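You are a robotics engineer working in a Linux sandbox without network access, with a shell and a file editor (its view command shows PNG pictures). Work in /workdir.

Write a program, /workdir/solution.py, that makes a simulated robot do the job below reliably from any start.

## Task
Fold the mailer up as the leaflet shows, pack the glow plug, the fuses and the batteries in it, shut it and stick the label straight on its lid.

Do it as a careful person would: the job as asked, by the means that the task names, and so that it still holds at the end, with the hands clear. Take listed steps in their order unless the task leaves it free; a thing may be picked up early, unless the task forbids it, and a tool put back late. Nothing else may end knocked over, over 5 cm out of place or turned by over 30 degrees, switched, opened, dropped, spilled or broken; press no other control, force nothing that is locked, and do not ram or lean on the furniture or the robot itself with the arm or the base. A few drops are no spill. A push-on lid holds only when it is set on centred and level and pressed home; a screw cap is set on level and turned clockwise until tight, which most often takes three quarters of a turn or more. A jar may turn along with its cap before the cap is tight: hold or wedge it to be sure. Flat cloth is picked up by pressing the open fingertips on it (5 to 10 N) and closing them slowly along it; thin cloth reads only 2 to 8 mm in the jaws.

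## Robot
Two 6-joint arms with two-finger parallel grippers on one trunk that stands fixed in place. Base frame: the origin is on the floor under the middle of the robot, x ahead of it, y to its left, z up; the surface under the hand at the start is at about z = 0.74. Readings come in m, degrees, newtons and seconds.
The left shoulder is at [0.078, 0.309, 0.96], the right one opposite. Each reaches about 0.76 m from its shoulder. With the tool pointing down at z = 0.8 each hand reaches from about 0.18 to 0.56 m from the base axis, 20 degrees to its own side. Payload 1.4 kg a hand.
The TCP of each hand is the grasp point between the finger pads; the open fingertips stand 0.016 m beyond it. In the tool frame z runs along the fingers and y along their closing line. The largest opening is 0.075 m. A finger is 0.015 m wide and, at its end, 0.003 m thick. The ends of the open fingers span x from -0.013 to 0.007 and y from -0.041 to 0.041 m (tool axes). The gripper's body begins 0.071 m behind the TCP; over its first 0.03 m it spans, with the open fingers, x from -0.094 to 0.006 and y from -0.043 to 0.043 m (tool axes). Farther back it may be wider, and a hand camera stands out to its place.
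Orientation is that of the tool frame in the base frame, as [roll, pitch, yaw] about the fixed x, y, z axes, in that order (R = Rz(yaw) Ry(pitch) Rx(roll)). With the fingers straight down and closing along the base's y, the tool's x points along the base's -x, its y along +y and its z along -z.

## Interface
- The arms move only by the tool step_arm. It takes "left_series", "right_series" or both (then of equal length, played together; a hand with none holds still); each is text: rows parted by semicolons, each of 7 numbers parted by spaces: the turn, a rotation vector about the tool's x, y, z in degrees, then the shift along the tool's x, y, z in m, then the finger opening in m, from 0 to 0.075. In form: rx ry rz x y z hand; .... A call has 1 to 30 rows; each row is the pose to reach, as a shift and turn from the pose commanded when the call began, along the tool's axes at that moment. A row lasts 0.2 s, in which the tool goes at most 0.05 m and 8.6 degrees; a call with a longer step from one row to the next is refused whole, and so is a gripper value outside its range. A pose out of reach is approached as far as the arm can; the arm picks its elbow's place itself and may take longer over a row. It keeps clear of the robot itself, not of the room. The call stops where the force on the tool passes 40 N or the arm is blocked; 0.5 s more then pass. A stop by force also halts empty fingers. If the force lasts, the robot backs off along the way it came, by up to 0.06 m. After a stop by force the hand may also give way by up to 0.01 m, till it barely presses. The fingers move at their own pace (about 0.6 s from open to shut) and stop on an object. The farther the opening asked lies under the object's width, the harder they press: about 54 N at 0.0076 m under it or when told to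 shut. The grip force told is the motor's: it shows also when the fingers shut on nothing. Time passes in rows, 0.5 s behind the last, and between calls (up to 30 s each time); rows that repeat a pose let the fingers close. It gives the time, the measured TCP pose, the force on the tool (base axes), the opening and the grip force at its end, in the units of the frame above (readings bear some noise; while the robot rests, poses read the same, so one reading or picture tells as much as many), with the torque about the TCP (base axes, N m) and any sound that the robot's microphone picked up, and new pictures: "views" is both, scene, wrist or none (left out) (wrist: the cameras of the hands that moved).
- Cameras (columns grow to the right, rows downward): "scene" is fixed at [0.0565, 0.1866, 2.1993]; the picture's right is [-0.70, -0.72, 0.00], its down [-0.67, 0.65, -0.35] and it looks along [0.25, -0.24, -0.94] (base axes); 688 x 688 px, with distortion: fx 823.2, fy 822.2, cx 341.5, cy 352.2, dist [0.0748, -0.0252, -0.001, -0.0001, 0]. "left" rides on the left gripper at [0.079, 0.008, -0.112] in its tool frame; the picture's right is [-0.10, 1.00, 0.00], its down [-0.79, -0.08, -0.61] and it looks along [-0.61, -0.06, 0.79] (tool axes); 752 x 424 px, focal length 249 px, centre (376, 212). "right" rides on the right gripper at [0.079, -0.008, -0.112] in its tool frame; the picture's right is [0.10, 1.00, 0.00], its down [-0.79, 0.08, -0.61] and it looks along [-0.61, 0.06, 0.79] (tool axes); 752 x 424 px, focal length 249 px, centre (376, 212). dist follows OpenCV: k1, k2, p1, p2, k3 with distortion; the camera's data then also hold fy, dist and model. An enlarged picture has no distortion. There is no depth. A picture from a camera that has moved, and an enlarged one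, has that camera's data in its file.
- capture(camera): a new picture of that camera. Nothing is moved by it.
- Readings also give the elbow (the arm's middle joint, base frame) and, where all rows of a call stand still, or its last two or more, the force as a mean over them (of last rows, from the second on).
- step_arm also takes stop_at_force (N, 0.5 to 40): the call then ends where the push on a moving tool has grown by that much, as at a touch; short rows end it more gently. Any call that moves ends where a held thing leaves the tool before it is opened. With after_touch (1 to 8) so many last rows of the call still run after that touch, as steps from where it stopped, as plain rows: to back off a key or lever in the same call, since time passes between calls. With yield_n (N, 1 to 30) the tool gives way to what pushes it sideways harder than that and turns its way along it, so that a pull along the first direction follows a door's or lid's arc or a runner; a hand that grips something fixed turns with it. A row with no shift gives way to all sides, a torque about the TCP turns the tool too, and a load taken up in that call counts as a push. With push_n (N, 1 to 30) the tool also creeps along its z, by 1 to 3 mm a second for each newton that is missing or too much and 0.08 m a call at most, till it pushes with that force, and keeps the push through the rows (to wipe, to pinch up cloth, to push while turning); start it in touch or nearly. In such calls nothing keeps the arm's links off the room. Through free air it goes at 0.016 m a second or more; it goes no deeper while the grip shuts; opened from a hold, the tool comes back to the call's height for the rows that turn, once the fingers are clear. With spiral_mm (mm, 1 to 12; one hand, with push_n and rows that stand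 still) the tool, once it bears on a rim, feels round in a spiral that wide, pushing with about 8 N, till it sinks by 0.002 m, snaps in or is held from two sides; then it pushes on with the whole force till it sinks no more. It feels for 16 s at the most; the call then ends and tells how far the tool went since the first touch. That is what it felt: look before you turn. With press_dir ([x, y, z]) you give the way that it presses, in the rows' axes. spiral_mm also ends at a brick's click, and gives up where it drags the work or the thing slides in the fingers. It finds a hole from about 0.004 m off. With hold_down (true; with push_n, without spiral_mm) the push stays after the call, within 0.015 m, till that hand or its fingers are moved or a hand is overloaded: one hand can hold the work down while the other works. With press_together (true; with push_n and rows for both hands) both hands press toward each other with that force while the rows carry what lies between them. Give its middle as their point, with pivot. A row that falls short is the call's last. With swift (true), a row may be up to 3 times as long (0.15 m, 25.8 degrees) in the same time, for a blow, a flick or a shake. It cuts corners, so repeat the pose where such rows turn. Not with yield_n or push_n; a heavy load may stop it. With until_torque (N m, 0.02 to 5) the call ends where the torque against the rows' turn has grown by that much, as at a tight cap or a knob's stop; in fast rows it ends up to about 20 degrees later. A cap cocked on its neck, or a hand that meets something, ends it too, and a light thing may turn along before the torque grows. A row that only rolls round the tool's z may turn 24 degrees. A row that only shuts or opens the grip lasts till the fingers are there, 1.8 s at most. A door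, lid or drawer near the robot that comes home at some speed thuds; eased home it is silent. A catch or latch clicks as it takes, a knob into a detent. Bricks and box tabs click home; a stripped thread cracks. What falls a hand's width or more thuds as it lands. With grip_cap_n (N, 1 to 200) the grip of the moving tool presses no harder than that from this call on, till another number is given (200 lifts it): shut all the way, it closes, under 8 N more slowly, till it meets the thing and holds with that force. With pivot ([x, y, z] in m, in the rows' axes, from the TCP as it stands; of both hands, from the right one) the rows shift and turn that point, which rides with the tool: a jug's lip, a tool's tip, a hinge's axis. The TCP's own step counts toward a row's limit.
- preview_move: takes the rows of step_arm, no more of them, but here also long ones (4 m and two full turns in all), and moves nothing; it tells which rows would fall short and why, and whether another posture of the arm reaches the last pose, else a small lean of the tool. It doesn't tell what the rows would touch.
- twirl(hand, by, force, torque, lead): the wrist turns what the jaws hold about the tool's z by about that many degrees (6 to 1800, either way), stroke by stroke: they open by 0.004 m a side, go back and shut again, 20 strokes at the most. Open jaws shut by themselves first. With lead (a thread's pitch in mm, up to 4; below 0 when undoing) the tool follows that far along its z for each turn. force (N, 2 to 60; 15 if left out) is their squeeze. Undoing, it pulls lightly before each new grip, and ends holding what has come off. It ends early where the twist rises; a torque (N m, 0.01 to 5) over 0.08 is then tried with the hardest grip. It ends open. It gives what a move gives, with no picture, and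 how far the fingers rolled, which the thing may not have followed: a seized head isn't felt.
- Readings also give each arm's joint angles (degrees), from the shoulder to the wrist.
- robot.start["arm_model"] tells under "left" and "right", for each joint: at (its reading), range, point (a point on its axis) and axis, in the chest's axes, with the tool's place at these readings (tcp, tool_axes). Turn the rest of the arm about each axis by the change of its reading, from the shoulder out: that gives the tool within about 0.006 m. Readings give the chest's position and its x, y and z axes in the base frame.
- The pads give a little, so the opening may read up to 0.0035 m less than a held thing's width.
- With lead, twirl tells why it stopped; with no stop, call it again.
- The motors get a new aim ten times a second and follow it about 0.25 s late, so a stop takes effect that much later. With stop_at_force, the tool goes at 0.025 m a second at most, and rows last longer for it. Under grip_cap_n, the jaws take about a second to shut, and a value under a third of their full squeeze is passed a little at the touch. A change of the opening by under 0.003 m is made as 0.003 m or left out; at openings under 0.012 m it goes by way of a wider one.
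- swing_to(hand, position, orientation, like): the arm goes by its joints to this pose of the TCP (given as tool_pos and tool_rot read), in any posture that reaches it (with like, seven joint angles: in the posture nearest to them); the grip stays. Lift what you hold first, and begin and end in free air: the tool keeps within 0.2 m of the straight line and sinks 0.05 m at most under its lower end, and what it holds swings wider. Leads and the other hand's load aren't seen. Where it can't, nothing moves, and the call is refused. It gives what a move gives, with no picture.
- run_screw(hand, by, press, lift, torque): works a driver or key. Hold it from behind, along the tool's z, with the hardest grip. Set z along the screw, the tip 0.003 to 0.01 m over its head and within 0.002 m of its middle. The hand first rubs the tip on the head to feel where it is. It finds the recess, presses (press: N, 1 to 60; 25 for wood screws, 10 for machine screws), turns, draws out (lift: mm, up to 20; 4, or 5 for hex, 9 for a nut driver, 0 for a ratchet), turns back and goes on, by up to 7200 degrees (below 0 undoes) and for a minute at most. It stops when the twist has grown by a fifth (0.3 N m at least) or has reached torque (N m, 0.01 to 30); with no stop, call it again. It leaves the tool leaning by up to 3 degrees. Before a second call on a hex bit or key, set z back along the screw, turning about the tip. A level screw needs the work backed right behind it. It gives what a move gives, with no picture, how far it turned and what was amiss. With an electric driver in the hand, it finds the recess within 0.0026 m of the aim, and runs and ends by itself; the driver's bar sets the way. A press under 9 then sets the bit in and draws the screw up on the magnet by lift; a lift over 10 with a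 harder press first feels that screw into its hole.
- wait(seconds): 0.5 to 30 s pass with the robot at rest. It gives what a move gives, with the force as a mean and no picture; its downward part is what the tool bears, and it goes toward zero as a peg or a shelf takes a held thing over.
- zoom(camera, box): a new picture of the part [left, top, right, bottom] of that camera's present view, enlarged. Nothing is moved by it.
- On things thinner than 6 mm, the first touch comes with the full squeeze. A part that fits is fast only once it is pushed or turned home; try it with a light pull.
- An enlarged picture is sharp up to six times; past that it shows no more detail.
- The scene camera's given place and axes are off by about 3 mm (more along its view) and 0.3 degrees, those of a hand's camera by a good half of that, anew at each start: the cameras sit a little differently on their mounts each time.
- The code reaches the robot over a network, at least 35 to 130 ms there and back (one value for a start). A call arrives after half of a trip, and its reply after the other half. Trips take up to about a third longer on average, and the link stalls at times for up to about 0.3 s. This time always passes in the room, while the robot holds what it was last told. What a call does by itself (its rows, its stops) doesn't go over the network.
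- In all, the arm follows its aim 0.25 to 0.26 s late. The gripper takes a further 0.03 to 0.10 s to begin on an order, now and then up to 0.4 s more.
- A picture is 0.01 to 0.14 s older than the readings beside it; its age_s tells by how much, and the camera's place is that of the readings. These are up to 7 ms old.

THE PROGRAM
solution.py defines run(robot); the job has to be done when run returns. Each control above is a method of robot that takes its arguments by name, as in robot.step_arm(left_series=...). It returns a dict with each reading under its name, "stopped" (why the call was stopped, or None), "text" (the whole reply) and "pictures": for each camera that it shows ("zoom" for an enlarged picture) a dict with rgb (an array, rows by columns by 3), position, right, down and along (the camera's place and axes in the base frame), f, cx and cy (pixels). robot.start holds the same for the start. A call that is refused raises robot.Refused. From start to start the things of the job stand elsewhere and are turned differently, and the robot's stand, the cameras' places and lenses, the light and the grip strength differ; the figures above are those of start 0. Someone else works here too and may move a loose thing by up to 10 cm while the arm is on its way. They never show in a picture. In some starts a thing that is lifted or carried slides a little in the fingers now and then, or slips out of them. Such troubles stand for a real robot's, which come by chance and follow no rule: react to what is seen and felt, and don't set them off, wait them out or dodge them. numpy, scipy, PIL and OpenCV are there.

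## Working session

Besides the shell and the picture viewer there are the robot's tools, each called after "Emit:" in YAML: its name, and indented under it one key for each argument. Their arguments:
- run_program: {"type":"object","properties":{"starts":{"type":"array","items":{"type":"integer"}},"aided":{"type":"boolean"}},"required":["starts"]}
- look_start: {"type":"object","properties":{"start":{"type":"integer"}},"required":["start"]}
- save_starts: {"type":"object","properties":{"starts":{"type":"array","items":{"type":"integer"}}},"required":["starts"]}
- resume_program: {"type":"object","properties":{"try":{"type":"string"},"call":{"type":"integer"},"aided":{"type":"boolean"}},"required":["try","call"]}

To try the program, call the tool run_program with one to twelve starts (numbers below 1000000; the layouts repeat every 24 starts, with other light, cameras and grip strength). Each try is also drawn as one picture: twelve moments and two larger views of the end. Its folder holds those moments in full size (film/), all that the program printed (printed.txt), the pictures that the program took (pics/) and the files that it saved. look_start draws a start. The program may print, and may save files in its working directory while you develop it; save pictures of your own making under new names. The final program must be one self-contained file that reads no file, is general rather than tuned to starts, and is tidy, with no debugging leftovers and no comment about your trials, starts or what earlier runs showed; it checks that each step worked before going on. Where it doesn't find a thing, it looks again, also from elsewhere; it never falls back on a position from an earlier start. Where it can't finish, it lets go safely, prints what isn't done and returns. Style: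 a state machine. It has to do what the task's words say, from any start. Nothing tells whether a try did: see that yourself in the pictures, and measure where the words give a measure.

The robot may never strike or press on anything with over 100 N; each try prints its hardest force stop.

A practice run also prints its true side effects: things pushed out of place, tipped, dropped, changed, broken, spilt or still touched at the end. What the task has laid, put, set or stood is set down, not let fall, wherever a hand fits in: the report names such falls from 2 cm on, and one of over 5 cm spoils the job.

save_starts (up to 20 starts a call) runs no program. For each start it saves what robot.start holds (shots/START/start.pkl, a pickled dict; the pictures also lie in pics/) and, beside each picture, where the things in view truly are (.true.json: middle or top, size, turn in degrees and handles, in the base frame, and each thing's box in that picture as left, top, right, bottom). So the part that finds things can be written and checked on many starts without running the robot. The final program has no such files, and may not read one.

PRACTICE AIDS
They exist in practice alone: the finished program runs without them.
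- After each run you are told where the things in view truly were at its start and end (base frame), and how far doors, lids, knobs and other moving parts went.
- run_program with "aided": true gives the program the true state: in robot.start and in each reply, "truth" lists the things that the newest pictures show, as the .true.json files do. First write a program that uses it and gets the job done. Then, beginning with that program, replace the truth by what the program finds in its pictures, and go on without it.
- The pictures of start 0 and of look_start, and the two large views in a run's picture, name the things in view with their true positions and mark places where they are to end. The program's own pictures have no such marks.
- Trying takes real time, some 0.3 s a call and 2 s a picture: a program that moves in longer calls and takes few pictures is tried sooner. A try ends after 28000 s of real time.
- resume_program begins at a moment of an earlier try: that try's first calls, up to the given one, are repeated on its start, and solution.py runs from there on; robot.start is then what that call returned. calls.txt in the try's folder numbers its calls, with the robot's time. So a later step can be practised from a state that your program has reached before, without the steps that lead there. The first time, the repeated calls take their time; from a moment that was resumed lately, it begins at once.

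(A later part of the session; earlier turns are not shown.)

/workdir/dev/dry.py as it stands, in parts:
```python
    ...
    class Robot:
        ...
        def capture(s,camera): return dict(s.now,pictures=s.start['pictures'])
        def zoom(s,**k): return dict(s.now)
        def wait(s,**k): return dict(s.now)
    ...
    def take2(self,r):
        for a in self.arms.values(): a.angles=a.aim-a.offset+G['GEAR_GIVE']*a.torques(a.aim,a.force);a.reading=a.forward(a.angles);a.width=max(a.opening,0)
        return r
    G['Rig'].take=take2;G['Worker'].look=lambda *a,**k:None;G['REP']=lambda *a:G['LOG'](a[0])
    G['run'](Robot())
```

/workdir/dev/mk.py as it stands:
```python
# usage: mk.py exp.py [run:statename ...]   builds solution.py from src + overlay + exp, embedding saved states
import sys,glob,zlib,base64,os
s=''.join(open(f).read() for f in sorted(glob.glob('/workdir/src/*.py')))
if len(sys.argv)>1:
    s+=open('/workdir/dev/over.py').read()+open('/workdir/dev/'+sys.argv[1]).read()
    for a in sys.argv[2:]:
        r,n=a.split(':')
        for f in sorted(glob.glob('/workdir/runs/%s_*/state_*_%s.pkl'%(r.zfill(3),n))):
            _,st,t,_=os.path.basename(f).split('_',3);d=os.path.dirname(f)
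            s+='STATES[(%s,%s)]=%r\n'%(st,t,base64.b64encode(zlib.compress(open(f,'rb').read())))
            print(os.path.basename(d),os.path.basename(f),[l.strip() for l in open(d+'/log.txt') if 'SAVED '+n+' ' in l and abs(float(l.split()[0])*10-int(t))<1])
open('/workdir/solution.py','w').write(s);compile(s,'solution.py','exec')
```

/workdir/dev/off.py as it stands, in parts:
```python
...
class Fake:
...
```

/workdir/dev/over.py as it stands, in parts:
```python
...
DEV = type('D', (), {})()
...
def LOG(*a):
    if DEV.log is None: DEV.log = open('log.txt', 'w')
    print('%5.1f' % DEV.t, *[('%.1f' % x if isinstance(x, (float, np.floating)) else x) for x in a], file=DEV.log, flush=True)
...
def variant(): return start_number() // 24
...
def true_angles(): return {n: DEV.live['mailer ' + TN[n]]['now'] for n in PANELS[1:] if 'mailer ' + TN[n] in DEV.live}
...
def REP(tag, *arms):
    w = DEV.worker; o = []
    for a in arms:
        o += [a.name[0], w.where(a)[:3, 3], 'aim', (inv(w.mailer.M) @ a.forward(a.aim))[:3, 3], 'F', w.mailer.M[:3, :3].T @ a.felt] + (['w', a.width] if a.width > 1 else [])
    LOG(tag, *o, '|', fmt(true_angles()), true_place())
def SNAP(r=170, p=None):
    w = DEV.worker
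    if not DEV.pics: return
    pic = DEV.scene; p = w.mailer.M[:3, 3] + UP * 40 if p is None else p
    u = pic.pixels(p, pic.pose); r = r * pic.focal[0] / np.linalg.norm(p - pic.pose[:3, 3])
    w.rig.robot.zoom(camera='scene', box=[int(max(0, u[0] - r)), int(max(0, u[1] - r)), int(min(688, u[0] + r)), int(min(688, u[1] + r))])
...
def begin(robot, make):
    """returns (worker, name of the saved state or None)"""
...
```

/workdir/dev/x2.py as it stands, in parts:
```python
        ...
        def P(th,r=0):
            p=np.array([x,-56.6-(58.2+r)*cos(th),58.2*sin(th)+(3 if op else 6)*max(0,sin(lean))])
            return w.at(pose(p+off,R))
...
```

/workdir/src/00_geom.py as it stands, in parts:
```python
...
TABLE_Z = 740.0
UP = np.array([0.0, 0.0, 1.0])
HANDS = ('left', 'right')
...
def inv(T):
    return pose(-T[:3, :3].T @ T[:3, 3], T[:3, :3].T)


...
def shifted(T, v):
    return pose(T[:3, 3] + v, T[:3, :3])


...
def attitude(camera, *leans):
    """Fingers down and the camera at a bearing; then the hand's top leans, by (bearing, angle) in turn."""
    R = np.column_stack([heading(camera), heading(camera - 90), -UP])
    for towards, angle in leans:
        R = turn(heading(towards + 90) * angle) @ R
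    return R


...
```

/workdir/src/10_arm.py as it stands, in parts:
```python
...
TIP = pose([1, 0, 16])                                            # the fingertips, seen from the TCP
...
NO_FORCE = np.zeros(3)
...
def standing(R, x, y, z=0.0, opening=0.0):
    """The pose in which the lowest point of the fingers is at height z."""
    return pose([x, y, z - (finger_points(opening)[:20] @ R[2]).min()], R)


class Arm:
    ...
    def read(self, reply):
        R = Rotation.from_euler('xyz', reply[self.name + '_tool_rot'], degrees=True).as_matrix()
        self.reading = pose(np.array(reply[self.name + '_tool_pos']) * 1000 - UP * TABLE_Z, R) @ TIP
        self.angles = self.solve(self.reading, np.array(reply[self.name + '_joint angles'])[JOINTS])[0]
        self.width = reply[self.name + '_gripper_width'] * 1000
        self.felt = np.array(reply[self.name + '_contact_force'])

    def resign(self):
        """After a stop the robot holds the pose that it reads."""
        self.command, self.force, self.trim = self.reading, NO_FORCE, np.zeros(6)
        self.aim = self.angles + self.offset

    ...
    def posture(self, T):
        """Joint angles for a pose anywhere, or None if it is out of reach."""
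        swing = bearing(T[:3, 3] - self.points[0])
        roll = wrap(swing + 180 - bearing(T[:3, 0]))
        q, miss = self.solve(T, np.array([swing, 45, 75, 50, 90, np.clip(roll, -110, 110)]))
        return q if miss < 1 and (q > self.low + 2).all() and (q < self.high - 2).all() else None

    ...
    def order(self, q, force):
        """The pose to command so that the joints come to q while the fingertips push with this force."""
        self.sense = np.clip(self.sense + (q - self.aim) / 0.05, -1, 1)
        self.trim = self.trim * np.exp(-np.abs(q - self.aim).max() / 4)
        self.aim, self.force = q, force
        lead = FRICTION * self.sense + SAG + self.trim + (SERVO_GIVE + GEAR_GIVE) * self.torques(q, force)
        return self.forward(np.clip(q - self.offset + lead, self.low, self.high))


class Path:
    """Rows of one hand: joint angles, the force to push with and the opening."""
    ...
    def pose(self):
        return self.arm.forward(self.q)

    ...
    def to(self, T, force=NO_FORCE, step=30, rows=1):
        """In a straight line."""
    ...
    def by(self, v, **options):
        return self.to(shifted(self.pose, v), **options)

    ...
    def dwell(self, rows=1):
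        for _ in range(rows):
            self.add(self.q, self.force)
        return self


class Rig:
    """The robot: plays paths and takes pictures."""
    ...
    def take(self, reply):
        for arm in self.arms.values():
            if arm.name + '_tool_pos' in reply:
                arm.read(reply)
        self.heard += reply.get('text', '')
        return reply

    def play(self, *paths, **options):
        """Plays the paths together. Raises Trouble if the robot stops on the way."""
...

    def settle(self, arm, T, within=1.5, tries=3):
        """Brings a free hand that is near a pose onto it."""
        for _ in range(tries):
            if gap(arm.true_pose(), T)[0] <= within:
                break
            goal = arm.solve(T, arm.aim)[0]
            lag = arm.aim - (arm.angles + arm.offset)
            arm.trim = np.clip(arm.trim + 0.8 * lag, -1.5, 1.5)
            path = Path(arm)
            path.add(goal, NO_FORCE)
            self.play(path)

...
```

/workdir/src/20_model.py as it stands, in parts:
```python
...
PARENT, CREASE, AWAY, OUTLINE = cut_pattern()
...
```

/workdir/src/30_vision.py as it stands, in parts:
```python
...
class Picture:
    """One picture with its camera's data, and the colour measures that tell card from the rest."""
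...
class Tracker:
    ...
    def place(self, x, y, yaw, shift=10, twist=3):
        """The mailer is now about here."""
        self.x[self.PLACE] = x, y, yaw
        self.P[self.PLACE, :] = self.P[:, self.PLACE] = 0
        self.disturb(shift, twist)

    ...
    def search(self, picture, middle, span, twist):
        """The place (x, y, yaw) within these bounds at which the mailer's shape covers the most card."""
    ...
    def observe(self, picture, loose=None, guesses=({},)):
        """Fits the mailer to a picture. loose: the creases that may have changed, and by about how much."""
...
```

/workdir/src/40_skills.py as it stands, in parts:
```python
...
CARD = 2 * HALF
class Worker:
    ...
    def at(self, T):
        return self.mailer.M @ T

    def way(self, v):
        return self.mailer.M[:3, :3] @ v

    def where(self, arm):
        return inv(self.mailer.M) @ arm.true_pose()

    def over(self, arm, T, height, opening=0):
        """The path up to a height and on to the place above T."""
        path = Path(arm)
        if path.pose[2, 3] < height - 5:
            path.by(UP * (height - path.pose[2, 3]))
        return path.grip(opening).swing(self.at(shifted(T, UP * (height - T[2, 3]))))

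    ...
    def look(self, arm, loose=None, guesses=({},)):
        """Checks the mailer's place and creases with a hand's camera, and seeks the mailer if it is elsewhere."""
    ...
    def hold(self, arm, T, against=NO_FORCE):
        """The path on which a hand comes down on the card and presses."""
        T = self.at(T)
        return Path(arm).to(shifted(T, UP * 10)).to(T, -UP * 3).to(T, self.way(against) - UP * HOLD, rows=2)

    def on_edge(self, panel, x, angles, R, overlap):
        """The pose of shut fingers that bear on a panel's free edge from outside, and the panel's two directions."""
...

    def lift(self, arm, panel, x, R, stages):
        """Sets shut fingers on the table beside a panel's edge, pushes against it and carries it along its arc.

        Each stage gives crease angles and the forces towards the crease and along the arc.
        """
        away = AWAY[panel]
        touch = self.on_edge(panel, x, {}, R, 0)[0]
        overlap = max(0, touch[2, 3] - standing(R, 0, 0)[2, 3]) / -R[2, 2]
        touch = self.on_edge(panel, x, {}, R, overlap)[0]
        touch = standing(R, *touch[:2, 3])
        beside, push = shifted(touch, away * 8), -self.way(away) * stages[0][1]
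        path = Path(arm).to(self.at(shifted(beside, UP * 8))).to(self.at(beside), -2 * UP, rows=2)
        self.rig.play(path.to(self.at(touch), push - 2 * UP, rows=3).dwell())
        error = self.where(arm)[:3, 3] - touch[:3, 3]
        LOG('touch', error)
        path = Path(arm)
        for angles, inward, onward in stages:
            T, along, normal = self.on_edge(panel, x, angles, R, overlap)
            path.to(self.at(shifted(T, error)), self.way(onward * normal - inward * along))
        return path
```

Emit:
run_program:
  starts: [20,44]
  aided: true

```text
start 20: the program ran to its end; ended at 52 s after 49 calls; force stops 0; side effects: order mailer is still touched; picture: runs/020_start20/film.png
truly, at the start (base frame, m): mailer middle [0.43, 0.029, 0.741], turned 169.0 degrees; glow plug middle [0.342, 0.237, 0.749], turned 74.0 degrees; mailer inside top [0.43, 0.025, 0.743], turned 169.0 degrees; fuses middle [0.62, 0.158, 0.748], turned -116.0 degrees; batteries middle [0.474, 0.239, 0.748], turned -46.0 degrees; label middle [0.425, -0.518, 0.815], turned -54.0 degrees; mailer right front ear middle [0.333, 0.133, 0.741], turned to -0.0 degrees (shut 90.0, open 0.0); mailer front wall middle [0.446, 0.112, 0.741], turned to 0.0 degrees (shut 90.0, open 0.0); mailer right back ear middle [0.302, -0.032, 0.741], turned to 0.0 degrees (shut 90.0, open 0.0); mailer right lid wing middle [0.297, -0.119, 0.741], turned to 0.0 degrees (shut 90.0, open 0.0); mailer right outer wall middle [0.31, 0.052, 0.741], turned to -0.0 degrees (shut 90.0, open 0.0); mailer right wall top middle [0.278, 0.058, 0.741], turned to -0.0 degrees (shut 90.0, open 0.0); mailer right inner wall middle [0.247, 0.064, 0.741], turned to -0.0 degrees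 (shut 90.0, open 0.0); mailer lid middle [0.398, -0.138, 0.741], turned to -0.0 degrees (shut 90.0, open 0.0); mailer back wall middle [0.414, -0.056, 0.741], turned to -0.0 degrees (shut 90.0, open 0.0); mailer left front ear middle [0.559, 0.09, 0.741], turned to -0.0 degrees (shut 90.0, open 0.0)
truly, at the end (base frame, m): mailer middle [0.43, 0.03, 0.741], turned 169.0 degrees; glow plug middle [0.342, 0.237, 0.749], turned 74.0 degrees; mailer inside top [0.429, 0.026, 0.743], turned 169.0 degrees; fuses middle [0.62, 0.158, 0.748], turned -116.0 degrees; batteries middle [0.474, 0.239, 0.748], turned -46.0 degrees; label middle [0.425, -0.518, 0.815], turned -54.0 degrees; mailer back wall middle [0.414, -0.054, 0.742], turned to 0.0 degrees (shut 90.0, open 0.0); mailer front wall middle [0.446, 0.114, 0.742], turned to 0.0 degrees (shut 90.0, open 0.0); mailer right back ear middle [0.302, -0.031, 0.742], turned to 0.0 degrees (shut 90.0, open 0.0); mailer right front ear middle [0.333, 0.134, 0.742], turned to -0.0 degrees (shut 90.0, open 0.0); mailer right outer wall middle [0.31, 0.053, 0.742], turned to 0.0 degrees (shut 90.0, open 0.0); mailer lid middle [0.398, -0.136, 0.742], turned to -0.0 degrees (shut 90.0, open 0.0); mailer right wall top middle [0.278, 0.059, 0.742], turned to -0.0 degrees (shut 90.0, open 0.0); mailer right lid wing middle [0.297, -0.118, 0.742], turned to 0.0 degrees (shut 90.0, open 0.0); mailer left front ear middle [0.559, 0.091, 0.742], turned to -0.0 degrees (shut 90.0, open 0.0); mailer right inner wall middle [0.247, 0.065, 0.742], turned to -0.0 degrees (shut 90.0, open 0.0)
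truly, parts that move: mailer right front ear turns from 90 (shut) to 0 (open) degrees: -0 at the start, -0 to -0 on the way, -0 at the end; mailer front wall turns from 90 (shut) to 0 (open) degrees: 0 at the start, 0 to 11.8 on the way, 0 at the end; mailer right back ear turns from 90 (shut) to 0 (open) degrees: 0 at the start, 0 to 0 on the way, 0 at the end; mailer right lid wing turns from 90 (shut) to 0 (open) degrees: 0 at the start, 0 to 0 on the way, 0 at the end; mailer right outer wall turns from 90 (shut) to 0 (open) degrees: -0 at the start, -0 to -0 on the way, 0 at the end; mailer right wall top turns from 90 (shut) to 0 (open) degrees: -0 at the start, -0 to -0 on the way, -0 at the end; mailer right inner wall turns from 90 (shut) to 0 (open) degrees: -0 at the start, -0 to -0 on the way, -0 at the end; mailer lid turns from 90 (shut) to 0 (open) degrees: -0 at the start, -0.1 to -0 on the way, -0 at the end

start 44: the program ran to its end; ended at 45 s after 44 calls; force stops 0; side effects: order mailer is still touched; picture: runs/020_start44/film.png
truly, at the start (base frame, m): mailer middle [0.43, 0.029, 0.741], turned 169.0 degrees; glow plug middle [0.342, 0.237, 0.749], turned 74.0 degrees; mailer inside top [0.43, 0.025, 0.743], turned 169.0 degrees; fuses middle [0.62, 0.158, 0.748], turned -116.0 degrees; batteries middle [0.474, 0.239, 0.748], turned -46.0 degrees; label middle [0.425, -0.518, 0.815], turned -54.0 degrees; mailer right lid wing middle [0.297, -0.119, 0.741], turned to 0.0 degrees (shut 90.0, open 0.0); mailer right back ear middle [0.302, -0.032, 0.741], turned to 0.0 degrees (shut 90.0, open 0.0); mailer lid middle [0.398, -0.138, 0.741], turned to -0.0 degrees (shut 90.0, open 0.0); mailer back wall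 middle [0.414, -0.056, 0.741], turned to -0.0 degrees (shut 90.0, open 0.0); mailer tuck flap middle [0.383, -0.217, 0.741], turned to -0.0 degrees (shut 90.0, open 0.0); mailer right front ear middle [0.333, 0.133, 0.741], turned to -0.0 degrees (shut 90.0, open 0.0); mailer right outer wall middle [0.31, 0.052, 0.741], turned to -0.0 degrees (shut 90.0, open 0.0); mailer right wall top middle [0.278, 0.058, 0.741], turned to -0.0 degrees (shut 90.0, open 0.0); mailer right inner wall middle [0.247, 0.064, 0.741], turned to -0.0 degrees (shut 90.0, open 0.0); mailer left lid wing middle [0.5, -0.158, 0.741], turned to 0.0 degrees (shut 90.0, open 0.0)
truly, at the end (base frame, m): mailer middle [0.43, 0.03, 0.741], turned 169.0 degrees; glow plug middle [0.342, 0.237, 0.749], turned 74.0 degrees; mailer inside top [0.43, 0.026, 0.743], turned 169.0 degrees; fuses middle [0.62, 0.158, 0.748], turned -116.0 degrees; batteries middle [0.474, 0.239, 0.748], turned -46.0 degrees; label middle [0.425, -0.518, 0.815], turned -54.0 degrees; mailer front wall middle [0.446, 0.114, 0.742], turned to 0.0 degrees (shut 90.0, open 0.0); mailer back wall middle [0.414, -0.054, 0.742], turned to 0.0 degrees (shut 90.0, open 0.0); mailer right back ear middle [0.302, -0.031, 0.742], turned to 0.0 degrees (shut 90.0, open 0.0); mailer right front ear middle [0.334, 0.134, 0.742], turned to -0.0 degrees (shut 90.0, open 0.0); mailer right outer wall middle [0.31, 0.053, 0.742], turned to 0.0 degrees (shut 90.0, open 0.0); mailer lid middle [0.398, -0.136, 0.742], turned to -0.0 degrees (shut 90.0, open 0.0); mailer right wall top middle [0.278, 0.059, 0.742], turned to -0.0 degrees (shut 90.0, open 0.0); mailer right lid wing middle [0.297, -0.118, 0.742], turned to 0.0 degrees (shut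 90.0, open 0.0); mailer left front ear middle [0.559, 0.091, 0.742], turned to 0.4 degrees (shut 90.0, open 0.0); mailer right inner wall middle [0.247, 0.065, 0.742], turned to -0.0 degrees (shut 90.0, open 0.0)
truly, parts that move: mailer right lid wing turns from 90 (shut) to 0 (open) degrees: 0 at the start, 0 to 0 on the way, 0 at the end; mailer right back ear turns from 90 (shut) to 0 (open) degrees: 0 at the start, 0 to 0 on the way, 0 at the end; mailer lid turns from 90 (shut) to 0 (open) degrees: -0 at the start, -0 to -0 on the way, -0 at the end; mailer back wall turns from 90 (shut) to 0 (open) degrees: -0 at the start, -0 to 0.6 on the way, 0 at the end; mailer tuck flap turns from 90 (shut) to 0 (open) degrees: -0 at the start, -0 to -0 on the way, -0 at the end; mailer right front ear turns from 90 (shut) to 0 (open) degrees: -0 at the start, -0 to -0 on the way, -0 at the end; mailer right outer wall turns from 90 (shut) to 0 (open) degrees: -0 at the start, -0 to -0 on the way, 0 at the end; mailer right wall top turns from 90 (shut) to 0 (open) degrees: -0 at the start, -0 to -0 on the way, -0 at the end
```

```bash
cd /workdir; for s in 20 44; do echo == $s; grep -E "CFG|FAIL|Error|STOP|!" runs/020_start$s/log.txt | sed 's/  */ /g'; done
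```

```text
== 20
 15.3 CFG 0 0 true lean 0.3 [ 4.5 3.4 -1.6] [N12 a12 creep1.6 in1.0] [N12 a12 creep1.4 in1.0] [N6 a11 creep1.5 in0.5] [N6 a11 creep2.0 in0.2] [N5 a10 creep2.6 in0.3] rest 0.0
 24.5 CFG 0 4 true lean 4.4 [ 4.6 3.8 -2.3] [N13 a11 creep1.7 in0.7] [N10 a11 creep1.8 in0.5] [N8 a11 creep1.7 in0.3] [N4 a11 creep2.2 in0.2] [N4 a10 creep2.8 in0.2] rest 0.0
 33.4 CFG 75 4 true lean 3.7 [ 6.4 2.6 -1.7] [N11 a9 creep1.3 in0.3] [N8 a10 creep3.2 in0.6] [N7 a10 creep3.1 in0.1] [N5 a10 creep3.1 in0.3] [N3 a10 creep3.0 in-0.2] rest -0.0
 42.6 CFG 0 -3 true lean -2.8 [ 6.7 3.8 -1.5] [N12 a9 creep1.0 in0.6] [N9 a12 creep1.3 in0.8] [N6 a11 creep1.6 in0.5] [N5 a10 creep1.6 in0.6] [N3 a10 creep2.0 in0.2] rest 0.0
 51.9 CFG 30 10 true lean 10.4 [ 4.5 3.9 -1.6] [N13 a9 creep1.5 in0.3] [N10 a11 creep2.4 in0.2] [N8 a11 creep2.4 in0.1] [N6 a11 creep2.4 in-0.2] [N-1 a0 creep17.0 in20.4] rest 0.0
== 44
 14.3 CFG 0 8 true lean 8.0 [ 2.2 4.6 -1.5] [N14 a7 creep1.0 in0.8] [N10 a10 creep1.0 in0.7] [N7 a10 creep1.2 in0.4] [N6 a10 creep1.3 in0.3] [N0 a-0 creep13.7 in9.1] rest -0.0
 20.5 CFG 0 14 true lean 14.8 [ 4.8 5.2 -1.2] [N13 a10 creep0.9 in0.6] [N1 a0 creep27.6 in53.4] rest 0.1
 27.8 CFG 0 25 true lean 25.2 [4.5 6.6 2.1] [N14 a12 creep0.4 in0.7] [N11 a13 creep0.4 in0.8] [N3 a-0 creep14.6 in5.9] rest 0.1
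 36.6 CFG 20 20 true lean 19.9 [ 6.3 3.8 -0.8] [N13 a11 creep1.4 in0.8] [N11 a11 creep1.5 in0.4] [N8 a11 creep1.4 in0.3] [N6 a11 creep1.6 in-0.1] [N1 a0 creep15.2 in7.2] rest 0.0
 45.4 CFG 75 4 true lean 4.0 [ 5.3 3.4 -0.6] [N12 a8 creep1.0 in0.4] [N7 a11 creep2.0 in0.4] [N6 a11 creep1.9 in-0.0] [N4 a11 creep2.2 in-0.0] [N4 a10 creep2.8 in-0.2] rest 0.0
```

```bash
cd /workdir; python3 - <<'E'
s=open('src/40_skills.py').read()
a=s.index("    def lift(self")
s=s[:a]+'''    def stroke(self, arm, track, start, goal, inward, onward, error=NO_FORCE):
        """Takes the fingers along a track from one crease angle to another, and tells the angle reached.

        They push along the arc and towards the crease, and harder while they lag behind.
        """
        path = Path(arm)
        for angle in np.linspace(start, goal, int(abs(goal - start) / 14) + 2)[1:]:
            T, along, normal = track(angle)
            path.to(self.at(shifted(T, error)), self.way(normal * onward * min(1, (angle - start) / 15) - along * inward))
        angles = np.arange(start, goal + 30)
        places = np.array([track(angle)[0][:3, 3] for angle in angles]) + error
        for _ in range(3):
            self.rig.play(path)
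            misses = np.linalg.norm(places - self.where(arm)[:3, 3], axis=1)
            reached = angles[misses.argmin()]
            REP('   stroke %.0f/%.0f off %.0f' % (reached, goal, misses.min()), arm)
            if misses.min() > 12 or reached > goal - 3 - inward / 2:
                break
            more = min(2, 0.15 * np.linalg.norm(T[:3, 3] + error - self.where(arm)[:3, 3]))
            path = Path(arm).by(NO_FORCE, force=arm.force + self.way(normal) * more)
        return reached

    def release(self, arm, track, angle, back=35):
        """Lets the card spring back and leaves it."""
        path = Path(arm)
        for angle in np.linspace(angle, max(angle - back, 0), 4)[1:]:
            T, along, normal = track(angle)
            path.to(self.at(T))
        self.rig.play(path.by(self.way(along * 10 - normal * 12 * (normal[2] < 0.8))).by(self.way(along) * 15 + UP * 10))

    def lift(self, arm, panel, x, R, goal, inward, onward, shape=None):
        """Sets shut fingers on the table beside a panel's edge, pushes against it and carries it along its arc."""
        away, angles = AWAY[panel], self.mailer.angles
        shape = shape or (lambda angle: {panel: angle})
        start = angles[next(iter(shape(0)))]
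        touch = self.on_edge(panel, x, {}, R, 0)[0]
        overlap = np.clip((touch[2, 3] - standing(R, 0, 0)[2, 3]) / -R[2, 2], 0, 18)
        touch = self.on_edge(panel, x, {}, R, overlap)[0]
        beside, push = shifted(touch, away * 8), -self.way(away) * inward
        down = -UP * (3.5 if overlap < 4 else 1 if overlap < 18 else 0)
        path = Path(arm).to(self.at(shifted(beside, away * overlap + UP * (8 + overlap)))).to(self.at(beside), down, rows=2)
        self.rig.play(path.to(self.at(touch), push + down, rows=3).dwell())
        error = np.clip(self.where(arm)[:3, 3] - touch[:3, 3], -6, 6)
        LOG('touch', overlap, error)

        def track(angle):
            return self.on_edge(panel, x, shape(angle), R, overlap)

        reached = self.stroke(arm, track, start, goal, inward, onward, error)
        self.release(arm, track, reached)
        return reached
'''
open('src/40_skills.py','w').write(s)
s=open('src/10_arm.py').read()
s=s.replace("self.aim).max() / 4)","self.aim).max() / 20)")
s=s.replace('''    def settle(self''','''    def swing_to(self, arm, T):
        """Moves a hand to a pose by the robot's own means, which also tells what it is commanded to."""
        tool = T @ inv(TIP)
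        self.take(self.robot.swing_to(
            hand=arm.name, position=((tool[:3, 3] + UP * TABLE_Z) / 1000).tolist(),
            orientation=Rotation.from_matrix(tool[:3, :3]).as_euler('xyz', degrees=True).tolist(),
            like=np.insert(arm.posture(T), 2, 0).tolist()))
        arm.resign()
        arm.command = T

    def settle(self''')
open('src/10_arm.py','w').write(s)
s=open('dev/dry.py').read()
s=s.replace("        def zoom(","        def swing_to(s,**k): s.now['t']+=2;return dict(s.now)\n        def zoom(")
s=s.replace("    G['Rig'].take=take2;","    def sw(self,a,T): a.aim=a.posture(T)+a.offset;a.command=T;take2(self,None)\n    G['Rig'].swing_to=sw;G['Rig'].take=take2;")
open('dev/dry.py','w').write(s)
E
cat > dev/x1.py <<'E'
def survey(w):
    k=w.mailer;P=w.rig.robot.start['pictures'];p=Picture(P['scene'],'scene');k.place(450,0,0);k.place(*k.search(p,(450,0,0),200,180),6,3);k.observe(p)
    for h in HANDS: k.observe(Picture(P[h],h))
    for a in (w.left,w.right): w.rig.swing_to(a,pose([330,250*a.side,170],attitude(150*a.side)));LOG('swung',a.angles,a.aim-a.offset-a.posture(a.command))
def experiment(robot):
    w,name=begin(robot,Worker);v=variant();k=w.mailer;rig=w.rig
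    survey(w)
    F,B=w.left,w.right;c=0;x=35
    def prep(panel,lifter,holder,H):
        T=w.on_edge(panel,x,{},attitude(c),0)[0]
        rig.play(w.over(holder,H,50),w.over(lifter,shifted(T,AWAY[panel]*12),40+T[2,3]))
        w.look(holder);w.look(lifter)
        rig.play(w.hold(holder,H,AWAY[panel]*6));REP('hold',holder)
    def see(arm,**g):
        k.angles.update(g);w.look(arm,{n:15 for n in g},[{n:d for n in g} for d in(-10,0,10)])
    def unhold(holder): rig.play(Path(holder).by(NO_FORCE,rows=2).by(UP*40))
    if v%2==0:
        prep('front',F,B,standing(attitude(c,(90,35)),x,30,CARD))
        r=w.lift(F,'front',x,attitude(c,(-90,1)),36,14,6);see(F,front=max(0,r-20))
        for g in(60,90,110,125,135):
            r=w.lift(F,'front',x,attitude(c,(-90,20)),g,3,5);see(F,front=r-25)
            rig.robot.wait(seconds=2);REP('waited')
    else:
        prep('flap',B,F,standing(attitude(c,(-90,28)),x,165,CARD))
        r=w.lift(B,'flap',x,attitude(c,(90,1)),40,14,6);see(B,flap=max(0,r-20));unhold(F)
        prep('flap',B,F,standing(attitude(c,(-90,40)),x,-15,CARD))
        for g in(45,70,95):
            A=dict(k.angles)
            def shape(a):
                t=min(1,max(0,a-A['back'])/20);return dict(back=a,lid=A['lid']+15*t+max(0,a-A['back']-25)*.25,flap=A['flap']+5*t)
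            r=w.lift(B,'flap',x,attitude(c,(90,35)),g,.7,1.8,shape);see(B,back=r-23,lid=A['lid']+8,flap=A['flap']);SNAP()
E
python3 dev/mk.py x1.py;python3 dev/dry.py 20 44| cut -c1-100 | grep -vE "see|touch|stroke"
```

```text
  0.0 swung [ 13.2  11.1 104.8  64.1  90.  -16.8] [0. 0. 0. 0. 0. 0.]
  0.0 swung [ 13.2  11.1 104.8  64.2  90.  -16.8] [0. 0. 0. 0. 0. 0.]
  4.0 hold
 15.0 waited
 20.0 waited
 25.0 waited
 29.8 waited
 34.6 waited
  0.0 swung [ 13.2  11.1 104.8  64.1  90.  -16.8] [0. 0. 0. 0. 0. 0.]
  0.0 swung [ 13.2  11.1 104.8  64.2  90.  -16.8] [0. 0. 0. 0. 0. 0.]
  5.0 hold
 16.0 hold
```

```bash
cd /workdir; python3 - <<'E'
s=open('src/10_arm.py').read()
s=s.replace("np.array([swing, 45, 75, 50, 90, np.clip(roll, -110, 110)]))","np.array([-self.side * swing, 45, 75, 50, 90, -self.side * np.clip(roll, -110, 110)]))")
open('src/10_arm.py','w').write(s)
E
python3 - <<'E'
exec(open('/workdir/dev/off.py').read())
rig=Rig(Fake(0))
for a in rig.arms.values():
    print(a.low,a.high,a.posture(pose([350,0,50],attitude(180))),a.posture(pose([350,0,50],attitude(120))))
E
python3 dev/mk.py x1.py
```

```text
[-148.  -88.    2.  -88.    2. -118.] [173. 118. 175.  88. 178. 118.] [41.8 47.6 77.5 54.9 90.  41.8] [ 47.3  50.2  72.7  57.1  90.  -12.7]
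[-148.  -88.    2.  -88.    2. -118.] [173. 118. 175.  88. 178. 118.] [41.8 47.6 77.5 54.9 90.  41.8] [39.9 38.7 93.3 48.  90.  99.9]
```

Emit:
run_program:
  starts: [20,44]
  aided: true

```text
start 20: the program ran to its end; ended at 58 s after 35 calls; force stops 0; side effects: order mailer is still touched; picture: runs/021_start20/film.png
truly, at the start (base frame, m): mailer middle [0.43, 0.029, 0.741], turned 169.0 degrees; glow plug middle [0.342, 0.237, 0.749], turned 74.0 degrees; mailer inside top [0.43, 0.025, 0.743], turned 169.0 degrees; fuses middle [0.62, 0.158, 0.748], turned -116.0 degrees; batteries middle [0.474, 0.239, 0.748], turned -46.0 degrees; label middle [0.425, -0.518, 0.815], turned -54.0 degrees; mailer right front ear middle [0.333, 0.133, 0.741], turned to -0.0 degrees (shut 90.0, open 0.0); mailer front wall middle [0.446, 0.112, 0.741], turned to 0.0 degrees (shut 90.0, open 0.0); mailer right back ear middle [0.302, -0.032, 0.741], turned to 0.0 degrees (shut 90.0, open 0.0); mailer right lid wing middle [0.297, -0.119, 0.741], turned to 0.0 degrees (shut 90.0, open 0.0); mailer right outer wall middle [0.31, 0.052, 0.741], turned to -0.0 degrees (shut 90.0, open 0.0); mailer right wall top middle [0.278, 0.058, 0.741], turned to -0.0 degrees (shut 90.0, open 0.0); mailer right inner wall middle [0.247, 0.064, 0.741], turned to -0.0 degrees (shut 90.0, open 0.0); mailer lid middle [0.398, -0.138, 0.741], turned to -0.0 degrees (shut 90.0, open 0.0); mailer back wall middle [0.414, -0.056, 0.741], turned to -0.0 degrees (shut 90.0, open 0.0); mailer left front ear middle [0.559, 0.09, 0.741], turned to -0.0 degrees (shut 90.0, open 0.0)
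truly, at the end (base frame, m): mailer middle [0.431, 0.034, 0.741], turned 169.0 degrees; glow plug middle [0.342, 0.237, 0.749], turned 74.0 degrees; mailer inside top [0.43, 0.031, 0.743], turned 169.0 degrees; fuses middle [0.62, 0.158, 0.748], turned -116.0 degrees; batteries middle [0.474, 0.239, 0.748], turned -46.0 degrees; label middle [0.425, -0.518, 0.815], turned -54.0 degrees; mailer back wall middle [0.415, -0.05, 0.742], turned to 0.0 degrees (shut 90.0, open 0.0); mailer front wall middle [0.445, 0.11, 0.762], turned to 45.7 degrees (shut 90.0, open 0.0); mailer right back ear middle [0.303, -0.027, 0.742], turned to 0.0 degrees (shut 90.0, open 0.0); mailer right outer wall middle [0.311, 0.057, 0.742], turned to 0.1 degrees (shut 90.0, open 0.0); mailer right front ear middle [0.333, 0.13, 0.761], turned to 0.0 degrees (shut 90.0, open 0.0); mailer right wall top middle [0.279, 0.063, 0.742], turned to -0.0 degrees (shut 90.0, open 0.0); mailer lid middle [0.4, -0.132, 0.742], turned to -0.0 degrees (shut 90.0, open 0.0); mailer right lid wing middle [0.298, -0.114, 0.742], turned to 0.0 degrees (shut 90.0, open 0.0); mailer right inner wall middle [0.248, 0.069, 0.742], turned to -0.0 degrees (shut 90.0, open 0.0); mailer left back ear middle [0.528, -0.07, 0.742], turned to 0.0 degrees (shut 90.0, open 0.0)
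truly, parts that move: mailer right front ear turns from 90 (shut) to 0 (open) degrees: -0 at the start, -0 to -0 on the way, 0 at the end; mailer front wall turns from 90 (shut) to 0 (open) degrees: 0 at the start, 0 to 87.9 on the way, 45.7 at the end; mailer right back ear turns from 90 (shut) to 0 (open) degrees: 0 at the start, 0 to 0 on the way, 0 at the end; mailer right lid wing turns from 90 (shut) to 0 (open) degrees: 0 at the start, 0 to 0 on the way, 0 at the end; mailer right outer wall turns from 90 (shut) to 0 (open) degrees: -0 at the start, -0 to 0.1 on the way, 0.1 at the end; mailer right wall top turns from 90 (shut) to 0 (open) degrees: -0 at the start, -0 to -0 on the way, -0 at the end; mailer right inner wall turns from 90 (shut) to 0 (open) degrees: -0 at the start, -0 to -0 on the way, -0 at the end; mailer lid turns from 90 (shut) to 0 (open) degrees: -0 at the start, -0 to -0 on the way, -0 at the end

start 44: the program ran to its end; ended at 46 s after 30 calls; force stops 0; side effects: order mailer is still touched; picture: runs/021_start44/film.png
truly, at the start (base frame, m): mailer middle [0.43, 0.029, 0.741], turned 169.0 degrees; glow plug middle [0.342, 0.237, 0.749], turned 74.0 degrees; mailer inside top [0.43, 0.025, 0.743], turned 169.0 degrees; fuses middle [0.62, 0.158, 0.748], turned -116.0 degrees; batteries middle [0.474, 0.239, 0.748], turned -46.0 degrees; label middle [0.425, -0.518, 0.815], turned -54.0 degrees; mailer right lid wing middle [0.297, -0.119, 0.741], turned to 0.0 degrees (shut 90.0, open 0.0); mailer right back ear middle [0.302, -0.032, 0.741], turned to 0.0 degrees (shut 90.0, open 0.0); mailer lid middle [0.398, -0.138, 0.741], turned to -0.0 degrees (shut 90.0, open 0.0); mailer back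 wall middle [0.414, -0.056, 0.741], turned to -0.0 degrees (shut 90.0, open 0.0); mailer tuck flap middle [0.383, -0.217, 0.741], turned to -0.0 degrees (shut 90.0, open 0.0); mailer right front ear middle [0.333, 0.133, 0.741], turned to -0.0 degrees (shut 90.0, open 0.0); mailer right outer wall middle [0.31, 0.052, 0.741], turned to -0.0 degrees (shut 90.0, open 0.0); mailer right wall top middle [0.278, 0.058, 0.741], turned to -0.0 degrees (shut 90.0, open 0.0); mailer right inner wall middle [0.247, 0.064, 0.741], turned to -0.0 degrees (shut 90.0, open 0.0); mailer left lid wing middle [0.5, -0.158, 0.741], turned to 0.0 degrees (shut 90.0, open 0.0)
truly, at the end (base frame, m): mailer middle [0.43, 0.027, 0.741], turned 169.0 degrees; glow plug middle [0.342, 0.237, 0.749], turned 74.0 degrees; mailer inside top [0.429, 0.023, 0.743], turned 169.0 degrees; fuses middle [0.62, 0.158, 0.748], turned -116.0 degrees; batteries middle [0.474, 0.239, 0.748], turned -46.0 degrees; label middle [0.425, -0.518, 0.815], turned -54.0 degrees; mailer front wall middle [0.446, 0.111, 0.742], turned to 0.0 degrees (shut 90.0, open 0.0); mailer right outer wall middle [0.309, 0.05, 0.742], turned to 0.0 degrees (shut 90.0, open 0.0); mailer right front ear middle [0.333, 0.131, 0.742], turned to 0.0 degrees (shut 90.0, open 0.0); mailer tuck flap middle [0.398, -0.138, 0.897], turned to 18.5 degrees (shut 90.0, open 0.0); mailer back wall middle [0.416, -0.047, 0.764], turned to 50.1 degrees (shut 90.0, open 0.0); mailer right wall top middle [0.278, 0.056, 0.742], turned to -0.0 degrees (shut 90.0, open 0.0); mailer right back ear middle [0.303, -0.024, 0.763], turned to 0.1 degrees (shut 90.0, open 0.0); mailer lid middle [0.406, -0.097, 0.83], turned to 2.7 degrees (shut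 90.0, open 0.0); mailer right inner wall middle [0.246, 0.062, 0.742], turned to -0.0 degrees (shut 90.0, open 0.0); mailer right lid wing middle [0.305, -0.079, 0.83], turned to 0.2 degrees (shut 90.0, open 0.0)
truly, parts that move: mailer right lid wing turns from 90 (shut) to 0 (open) degrees: 0 at the start, 0 to 0.2 on the way, 0.2 at the end; mailer right back ear turns from 90 (shut) to 0 (open) degrees: 0 at the start, 0 to 0.1 on the way, 0.1 at the end; mailer lid turns from 90 (shut) to 0 (open) degrees: -0 at the start, -0 to 15.5 on the way, 2.7 at the end; mailer back wall turns from 90 (shut) to 0 (open) degrees: -0 at the start, -0 to 112.4 on the way, 50.1 at the end; mailer tuck flap turns from 90 (shut) to 0 (open) degrees: -0 at the start, -0 to 40.3 on the way, 18.5 at the end; mailer right front ear turns from 90 (shut) to 0 (open) degrees: -0 at the start, -0 to -0 on the way, 0 at the end; mailer right outer wall turns from 90 (shut) to 0 (open) degrees: -0 at the start, -0 to -0 on the way, 0 at the end; mailer right wall top turns from 90 (shut) to 0 (open) degrees: -0 at the start, -0 to -0 on the way, -0 at the end
```

```bash
cd /workdir; for s in 20 44; do echo == $s; grep -vE "see[1-5] " runs/021_start$s/log.txt | sed 's/  */ /g'; done
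```

```text
== 20
 2.2 swung [ 13.6 12.4 104. 66.6 90.6 -12.8] [ 0.4 1.3 -0.8 2.5 0.6 4. ]
 3.5 swung [ 13.5 12.6 103.8 66.6 90. -11.1] [ 0.3 1.6 -1. 2.5 -0. 5.7]
 8.5 hold r [41.5 33.7 5.3] aim [35. 30. 4.5] F [-0.5 12.2 30.5] | @431,32,169 t0
 10.8 touch 0.0 [ 5.9 -0.6 -2.1]
 12.1 stroke 31/36 off 1 l [ 40.3 -110.4 27.6] aim [ 40.9 -108.2 32.4] F [ -0.1 -15.6 1.3] | fr=29 @431,32,169 t0
 14.2 see6 l ok 146/54 d-1,0,0 fr=-1(9)
 17.2 touch 0.0 [ 2.2 -6. 1.7]
 19.0 stroke 65/60 off 9 l [ 40.3 -87.7 47. ] aim [ 37.2 -95.7 51.7] F [-0.5 -2.7 -3.8] | fr=62 @431,33,169 t0
 20.7 see7 l ok 258/46 d-0,0,0 fr=26(29)
 23.8 waited | fr=29 @431,33,169 t0
 26.0 touch 18.0 [3.2 2.3 0.8]
 27.7 stroke 88/90 off 1 l [ 38.1 -59.8 40.6] aim [ 38.2 -58.5 41.4] F [ 2.8 -5.3 1. ] | fr=88 @431,33,169 t0
 29.4 see8 l ok 234/38 d-0,0,-0 fr=60(42)
 32.5 waited | fr=42 @431,33,169 t0
 34.6 touch 18.0 [ 0.7 -6. 4.7]
 36.1 stroke 102/110 off 12 l [ 36.1 -56.7 57. ] aim [ 35.7 -53. 43.4] F [ 3.9 -4.5 10.2] | fr=85 @431,33,169 t0
 37.8 see9 l ok 201/88 d0,0,-0 fr=78(46)
 41.0 waited | fr=46 @431,34,169 t0
 43.1 touch 18.0 [-0.7 6. 3.5]
 44.7 stroke 139/125 off 7 l [ 40.1 -26.1 29.2] aim [ 34.3 -31.5 37.6] F [ 3.8 -1.2 1.4] | fr=46 @431,34,169 t0
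 46.4 see10 l ok 173/99 d-0,1,-0 fr=114(46)
 49.5 waited | fr=46 @431,34,169 t0
 51.7 touch 18.0 [-1.8 6. 3.2]
 52.8 stroke 150/135 off 13 l [ 42. -26.9 20.2] aim [ 33.2 -26. 33. ] F [ 3.9 -0.9 -0.1] | fr=46 @431,34,169 t0
 54.5 see11 l ok 161/92 d0,0,-0 fr=125(46)
 57.6 waited | fr=46 @431,34,169 t0
== 44
 2.3 swung [ 13.5 10.4 104.2 66.1 89.6 -11.4] [ 0.3 -0.6 -0.5 1.9 -0.4 5.4]
 3.4 swung [ 13.5 12.3 103.8 65.8 89.9 -11.1] [ 0.3 1.2 -0.9 1.7 -0.1 5.7]
 9.1 hold l [ 40.6 161.6 3.2] aim [ 35. 165. 4.2] F [-1.5 -8.9 27. ] | @430,28,169 t0
 11.4 touch 0.0 [ 6. -3.8 3.9]
 12.6 stroke 41/40 off 1 r [ 41.8 263.9 38.1] aim [ 41. 264.8 38.1] F [ 0.3 13.4 3.1] | fl=40 @430,28,169 t0
 14.7 see6 r ok 129/54 d0,-0,0 fl=14(13)
 19.3 see7 l ok 247/29 d-1,0,0 
 19.3 see8 r ok 296/22 d-0,-0,-0 
 21.4 hold l [ 39.4 -20.3 0.9] aim [ 35. -15. 4.7] F [-0.2 -5.9 25.2] | fl=13 @430,28,169 t0
 24.5 touch 11.5 [-0.3 2.6 3.9]
 27.4 stroke 45/45 off 2 r [ 35.1 152.9 185.7] aim [ 34.7 154.8 184.8] F [ 3.2 4.3 -0.2] | ba=45 li=16 fl=29 @430,28,169 t0
 29.9 see9 r ok 286/52 d-0,-0,-0 ba=19(17) li=-0(2) fl=18(18)
 32.6 touch 18.0 [ 2.3 0.7 -1.7]
 35.1 stroke 70/70 off 5 r [ 40.2 65.5 190.1] aim [ 37.3 64.3 194.4] F [ 3.4 2.4 -0.1] | ba=77 li=13 fl=21 @430,27,169 t0
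 37.4 see10 r ok 246/26 d-0,-0,0 ba=30(32) li=3(2) fl=19(18)
 40.2 touch 18.0 [ 1.4 -1.5 -0.9]
 43.1 stroke 95/95 off 4 r [ 39.9 -35.2 166.5] aim [ 36.4 -36.3 168. ] F [2.4 3.6 0.3] | ba=112 li=10 fl=18 @430,27,169 t0
 45.4 see11 r ok 303/40 d-0,-1,0 ba=54(51) li=1(3) fl=19(18)
```

```bash
cd /workdir; python3 - <<'E'
s=open('dev/x1.py').read()
a=s.index("    if v%2==0:")
s=s[:a]+'''    def cheat(): 
        if not getattr(DEV,'dry',0): k.angles.update(true_angles())
    rel=w.release
    def release(arm,track,angle):
        for t in DEV.dwell: rig.robot.wait(seconds=t);REP('   dwell',arm)
        if DEV.press:
            T,al,n=track(180);rig.play(Path(arm).to(w.at(T),-UP*DEV.press,rows=3).dwell(2));REP('   pressed',arm)
        rel(arm,track,angle,angle*.65)
    w.release=release;DEV.dwell=[];DEV.press=0
    prep('front',F,B,standing(attitude(c,(90,35)),x,35,CARD))
    r=w.lift(F,'front',x,attitude(c,(-90,1)),36,14,6);cheat();REP('rest');w.look(F,{'front':10});cheat()
    for g,DEV.dwell,DEV.press in [[(90,[3,7],0),(135,[],0),(172,[],0),(172,[],20)],[(172,[],0),(172,[10],0),(172,[],20)]][v%2]:
        r=w.lift(F,'front',x,attitude(c,(-90,20)),g,2,4);cheat();REP('rest');w.look(F,{'front':10});cheat()
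    for t in (10,30): rig.robot.wait(seconds=t);REP('waited')
'''
open('dev/x1.py','w').write(s)
E
python3 dev/mk.py x1.py;python3 dev/dry.py 20 | cut -c1-100 | grep -E "!|Err"
```

```text
(no output)
```

Emit:
run_program:
  starts: [20,44]
  aided: true

```text
start 20: the program ran to its end; ended at 101 s after 36 calls; force stops 0; side effects: order mailer is still touched; picture: runs/022_start20/film.png
truly, at the start (base frame, m): mailer middle [0.43, 0.029, 0.741], turned 169.0 degrees; glow plug middle [0.342, 0.237, 0.749], turned 74.0 degrees; mailer inside top [0.43, 0.025, 0.743], turned 169.0 degrees; fuses middle [0.62, 0.158, 0.748], turned -116.0 degrees; batteries middle [0.474, 0.239, 0.748], turned -46.0 degrees; label middle [0.425, -0.518, 0.815], turned -54.0 degrees; mailer right front ear middle [0.333, 0.133, 0.741], turned to -0.0 degrees (shut 90.0, open 0.0); mailer front wall middle [0.446, 0.112, 0.741], turned to 0.0 degrees (shut 90.0, open 0.0); mailer right back ear middle [0.302, -0.032, 0.741], turned to 0.0 degrees (shut 90.0, open 0.0); mailer right lid wing middle [0.297, -0.119, 0.741], turned to 0.0 degrees (shut 90.0, open 0.0); mailer right outer wall middle [0.31, 0.052, 0.741], turned to -0.0 degrees (shut 90.0, open 0.0); mailer right wall top middle [0.278, 0.058, 0.741], turned to -0.0 degrees (shut 90.0, open 0.0); mailer right inner wall middle [0.247, 0.064, 0.741], turned to -0.0 degrees (shut 90.0, open 0.0); mailer lid middle [0.398, -0.138, 0.741], turned to -0.0 degrees (shut 90.0, open 0.0); mailer back wall middle [0.414, -0.056, 0.741], turned to -0.0 degrees (shut 90.0, open 0.0); mailer left front ear middle [0.559, 0.09, 0.741], turned to -0.0 degrees (shut 90.0, open 0.0)
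truly, at the end (base frame, m): mailer middle [0.431, 0.035, 0.741], turned 169.0 degrees; glow plug middle [0.342, 0.237, 0.749], turned 74.0 degrees; mailer inside top [0.431, 0.031, 0.743], turned 169.0 degrees; fuses middle [0.62, 0.158, 0.748], turned -116.0 degrees; batteries middle [0.474, 0.239, 0.748], turned -46.0 degrees; label middle [0.425, -0.518, 0.815], turned -54.0 degrees; mailer back wall middle [0.415, -0.049, 0.742], turned to 0.0 degrees (shut 90.0, open 0.0); mailer front wall middle [0.442, 0.091, 0.77], turned to 88.9 degrees (shut 90.0, open 0.0); mailer right back ear middle [0.303, -0.026, 0.742], turned to 0.0 degrees (shut 90.0, open 0.0); mailer right outer wall middle [0.311, 0.059, 0.742], turned to 0.0 degrees (shut 90.0, open 0.0); mailer right front ear middle [0.337, 0.127, 0.769], turned to -36.8 degrees (shut 90.0, open 0.0); mailer right wall top middle [0.279, 0.065, 0.742], turned to -0.0 degrees (shut 90.0, open 0.0); mailer lid middle [0.399, -0.131, 0.742], turned to -0.0 degrees (shut 90.0, open 0.0); mailer right lid wing middle [0.298, -0.112, 0.742], turned to -0.0 degrees (shut 90.0, open 0.0); mailer right inner wall middle [0.248, 0.071, 0.742], turned to -0.0 degrees (shut 90.0, open 0.0); mailer left front ear middle [0.553, 0.085, 0.769], turned to -36.8 degrees (shut 90.0, open 0.0)
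truly, parts that move: mailer right front ear turns from 90 (shut) to 0 (open) degrees: -0 at the start, -74.5 to -0 on the way, -36.8 at the end; mailer front wall turns from 90 (shut) to 0 (open) degrees: 0 at the start, 0 to 160.6 on the way, 88.9 at the end; mailer right back ear turns from 90 (shut) to 0 (open) degrees: 0 at the start, 0 to 0 on the way, 0 at the end; mailer right lid wing turns from 90 (shut) to 0 (open) degrees: 0 at the start, 0 to 0 on the way, -0 at the end; mailer right outer wall turns from 90 (shut) to 0 (open) degrees: -0 at the start, -0 to -0 on the way, 0 at the end; mailer right wall top turns from 90 (shut) to 0 (open) degrees: -0 at the start, -0 to -0 on the way, -0 at the end; mailer right inner wall turns from 90 (shut) to 0 (open) degrees: -0 at the start, -0 to -0 on the way, -0 at the end; mailer lid turns from 90 (shut) to 0 (open) degrees: -0 at the start, -0 to -0 on the way, -0 at the end

start 44: the program ran to its end; ended at 94 s after 32 calls; force stops 0; side effects: order mailer is still touched; picture: runs/022_start44/film.png
truly, at the start (base frame, m): mailer middle [0.43, 0.029, 0.741], turned 169.0 degrees; glow plug middle [0.342, 0.237, 0.749], turned 74.0 degrees; mailer inside top [0.43, 0.025, 0.743], turned 169.0 degrees; fuses middle [0.62, 0.158, 0.748], turned -116.0 degrees; batteries middle [0.474, 0.239, 0.748], turned -46.0 degrees; label middle [0.425, -0.518, 0.815], turned -54.0 degrees; mailer right lid wing middle [0.297, -0.119, 0.741], turned to 0.0 degrees (shut 90.0, open 0.0); mailer right back ear middle [0.302, -0.032, 0.741], turned to 0.0 degrees (shut 90.0, open 0.0); mailer lid middle [0.398, -0.138, 0.741], turned to -0.0 degrees (shut 90.0, open 0.0); mailer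 back wall middle [0.414, -0.056, 0.741], turned to -0.0 degrees (shut 90.0, open 0.0); mailer tuck flap middle [0.383, -0.217, 0.741], turned to -0.0 degrees (shut 90.0, open 0.0); mailer right front ear middle [0.333, 0.133, 0.741], turned to -0.0 degrees (shut 90.0, open 0.0); mailer right outer wall middle [0.31, 0.052, 0.741], turned to -0.0 degrees (shut 90.0, open 0.0); mailer right wall top middle [0.278, 0.058, 0.741], turned to -0.0 degrees (shut 90.0, open 0.0); mailer right inner wall middle [0.247, 0.064, 0.741], turned to -0.0 degrees (shut 90.0, open 0.0); mailer left lid wing middle [0.5, -0.158, 0.741], turned to 0.0 degrees (shut 90.0, open 0.0)
truly, at the end (base frame, m): mailer middle [0.431, 0.034, 0.741], turned 169.0 degrees; glow plug middle [0.342, 0.237, 0.749], turned 74.0 degrees; mailer inside top [0.43, 0.03, 0.743], turned 169.0 degrees; fuses middle [0.62, 0.158, 0.748], turned -116.0 degrees; batteries middle [0.474, 0.239, 0.748], turned -46.0 degrees; label middle [0.425, -0.518, 0.815], turned -54.0 degrees; mailer back wall middle [0.415, -0.05, 0.742], turned to 0.0 degrees (shut 90.0, open 0.0); mailer front wall middle [0.441, 0.087, 0.77], turned to 94.5 degrees (shut 90.0, open 0.0); mailer right back ear middle [0.302, -0.027, 0.742], turned to 0.0 degrees (shut 90.0, open 0.0); mailer right outer wall middle [0.311, 0.057, 0.742], turned to 0.0 degrees (shut 90.0, open 0.0); mailer right front ear middle [0.337, 0.123, 0.77], turned to -39.0 degrees (shut 90.0, open 0.0); mailer right wall top middle [0.279, 0.063, 0.742], turned to -0.0 degrees (shut 90.0, open 0.0); mailer lid middle [0.399, -0.133, 0.742], turned to -0.0 degrees (shut 90.0, open 0.0); mailer right lid wing middle [0.297, -0.114, 0.742], turned to 0.0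 degrees (shut 90.0, open 0.0); mailer left front ear middle [0.552, 0.082, 0.77], turned to -39.0 degrees (shut 90.0, open 0.0); mailer right inner wall middle [0.248, 0.069, 0.742], turned to -0.0 degrees (shut 90.0, open 0.0)
truly, parts that move: mailer right lid wing turns from 90 (shut) to 0 (open) degrees: 0 at the start, 0 to 0 on the way, 0 at the end; mailer right back ear turns from 90 (shut) to 0 (open) degrees: 0 at the start, 0 to 0 on the way, 0 at the end; mailer lid turns from 90 (shut) to 0 (open) degrees: -0 at the start, -0 to -0 on the way, -0 at the end; mailer back wall turns from 90 (shut) to 0 (open) degrees: -0 at the start, -0 to -0 on the way, 0 at the end; mailer tuck flap turns from 90 (shut) to 0 (open) degrees: -0 at the start, -0 to -0 on the way, -0 at the end; mailer right front ear turns from 90 (shut) to 0 (open) degrees: -0 at the start, -78.2 to -0 on the way, -39 at the end; mailer right outer wall turns from 90 (shut) to 0 (open) degrees: -0 at the start, -0 to -0 on the way, 0 at the end; mailer right wall top turns from 90 (shut) to 0 (open) degrees: -0 at the start, -0 to -0 on the way, -0 at the end
```

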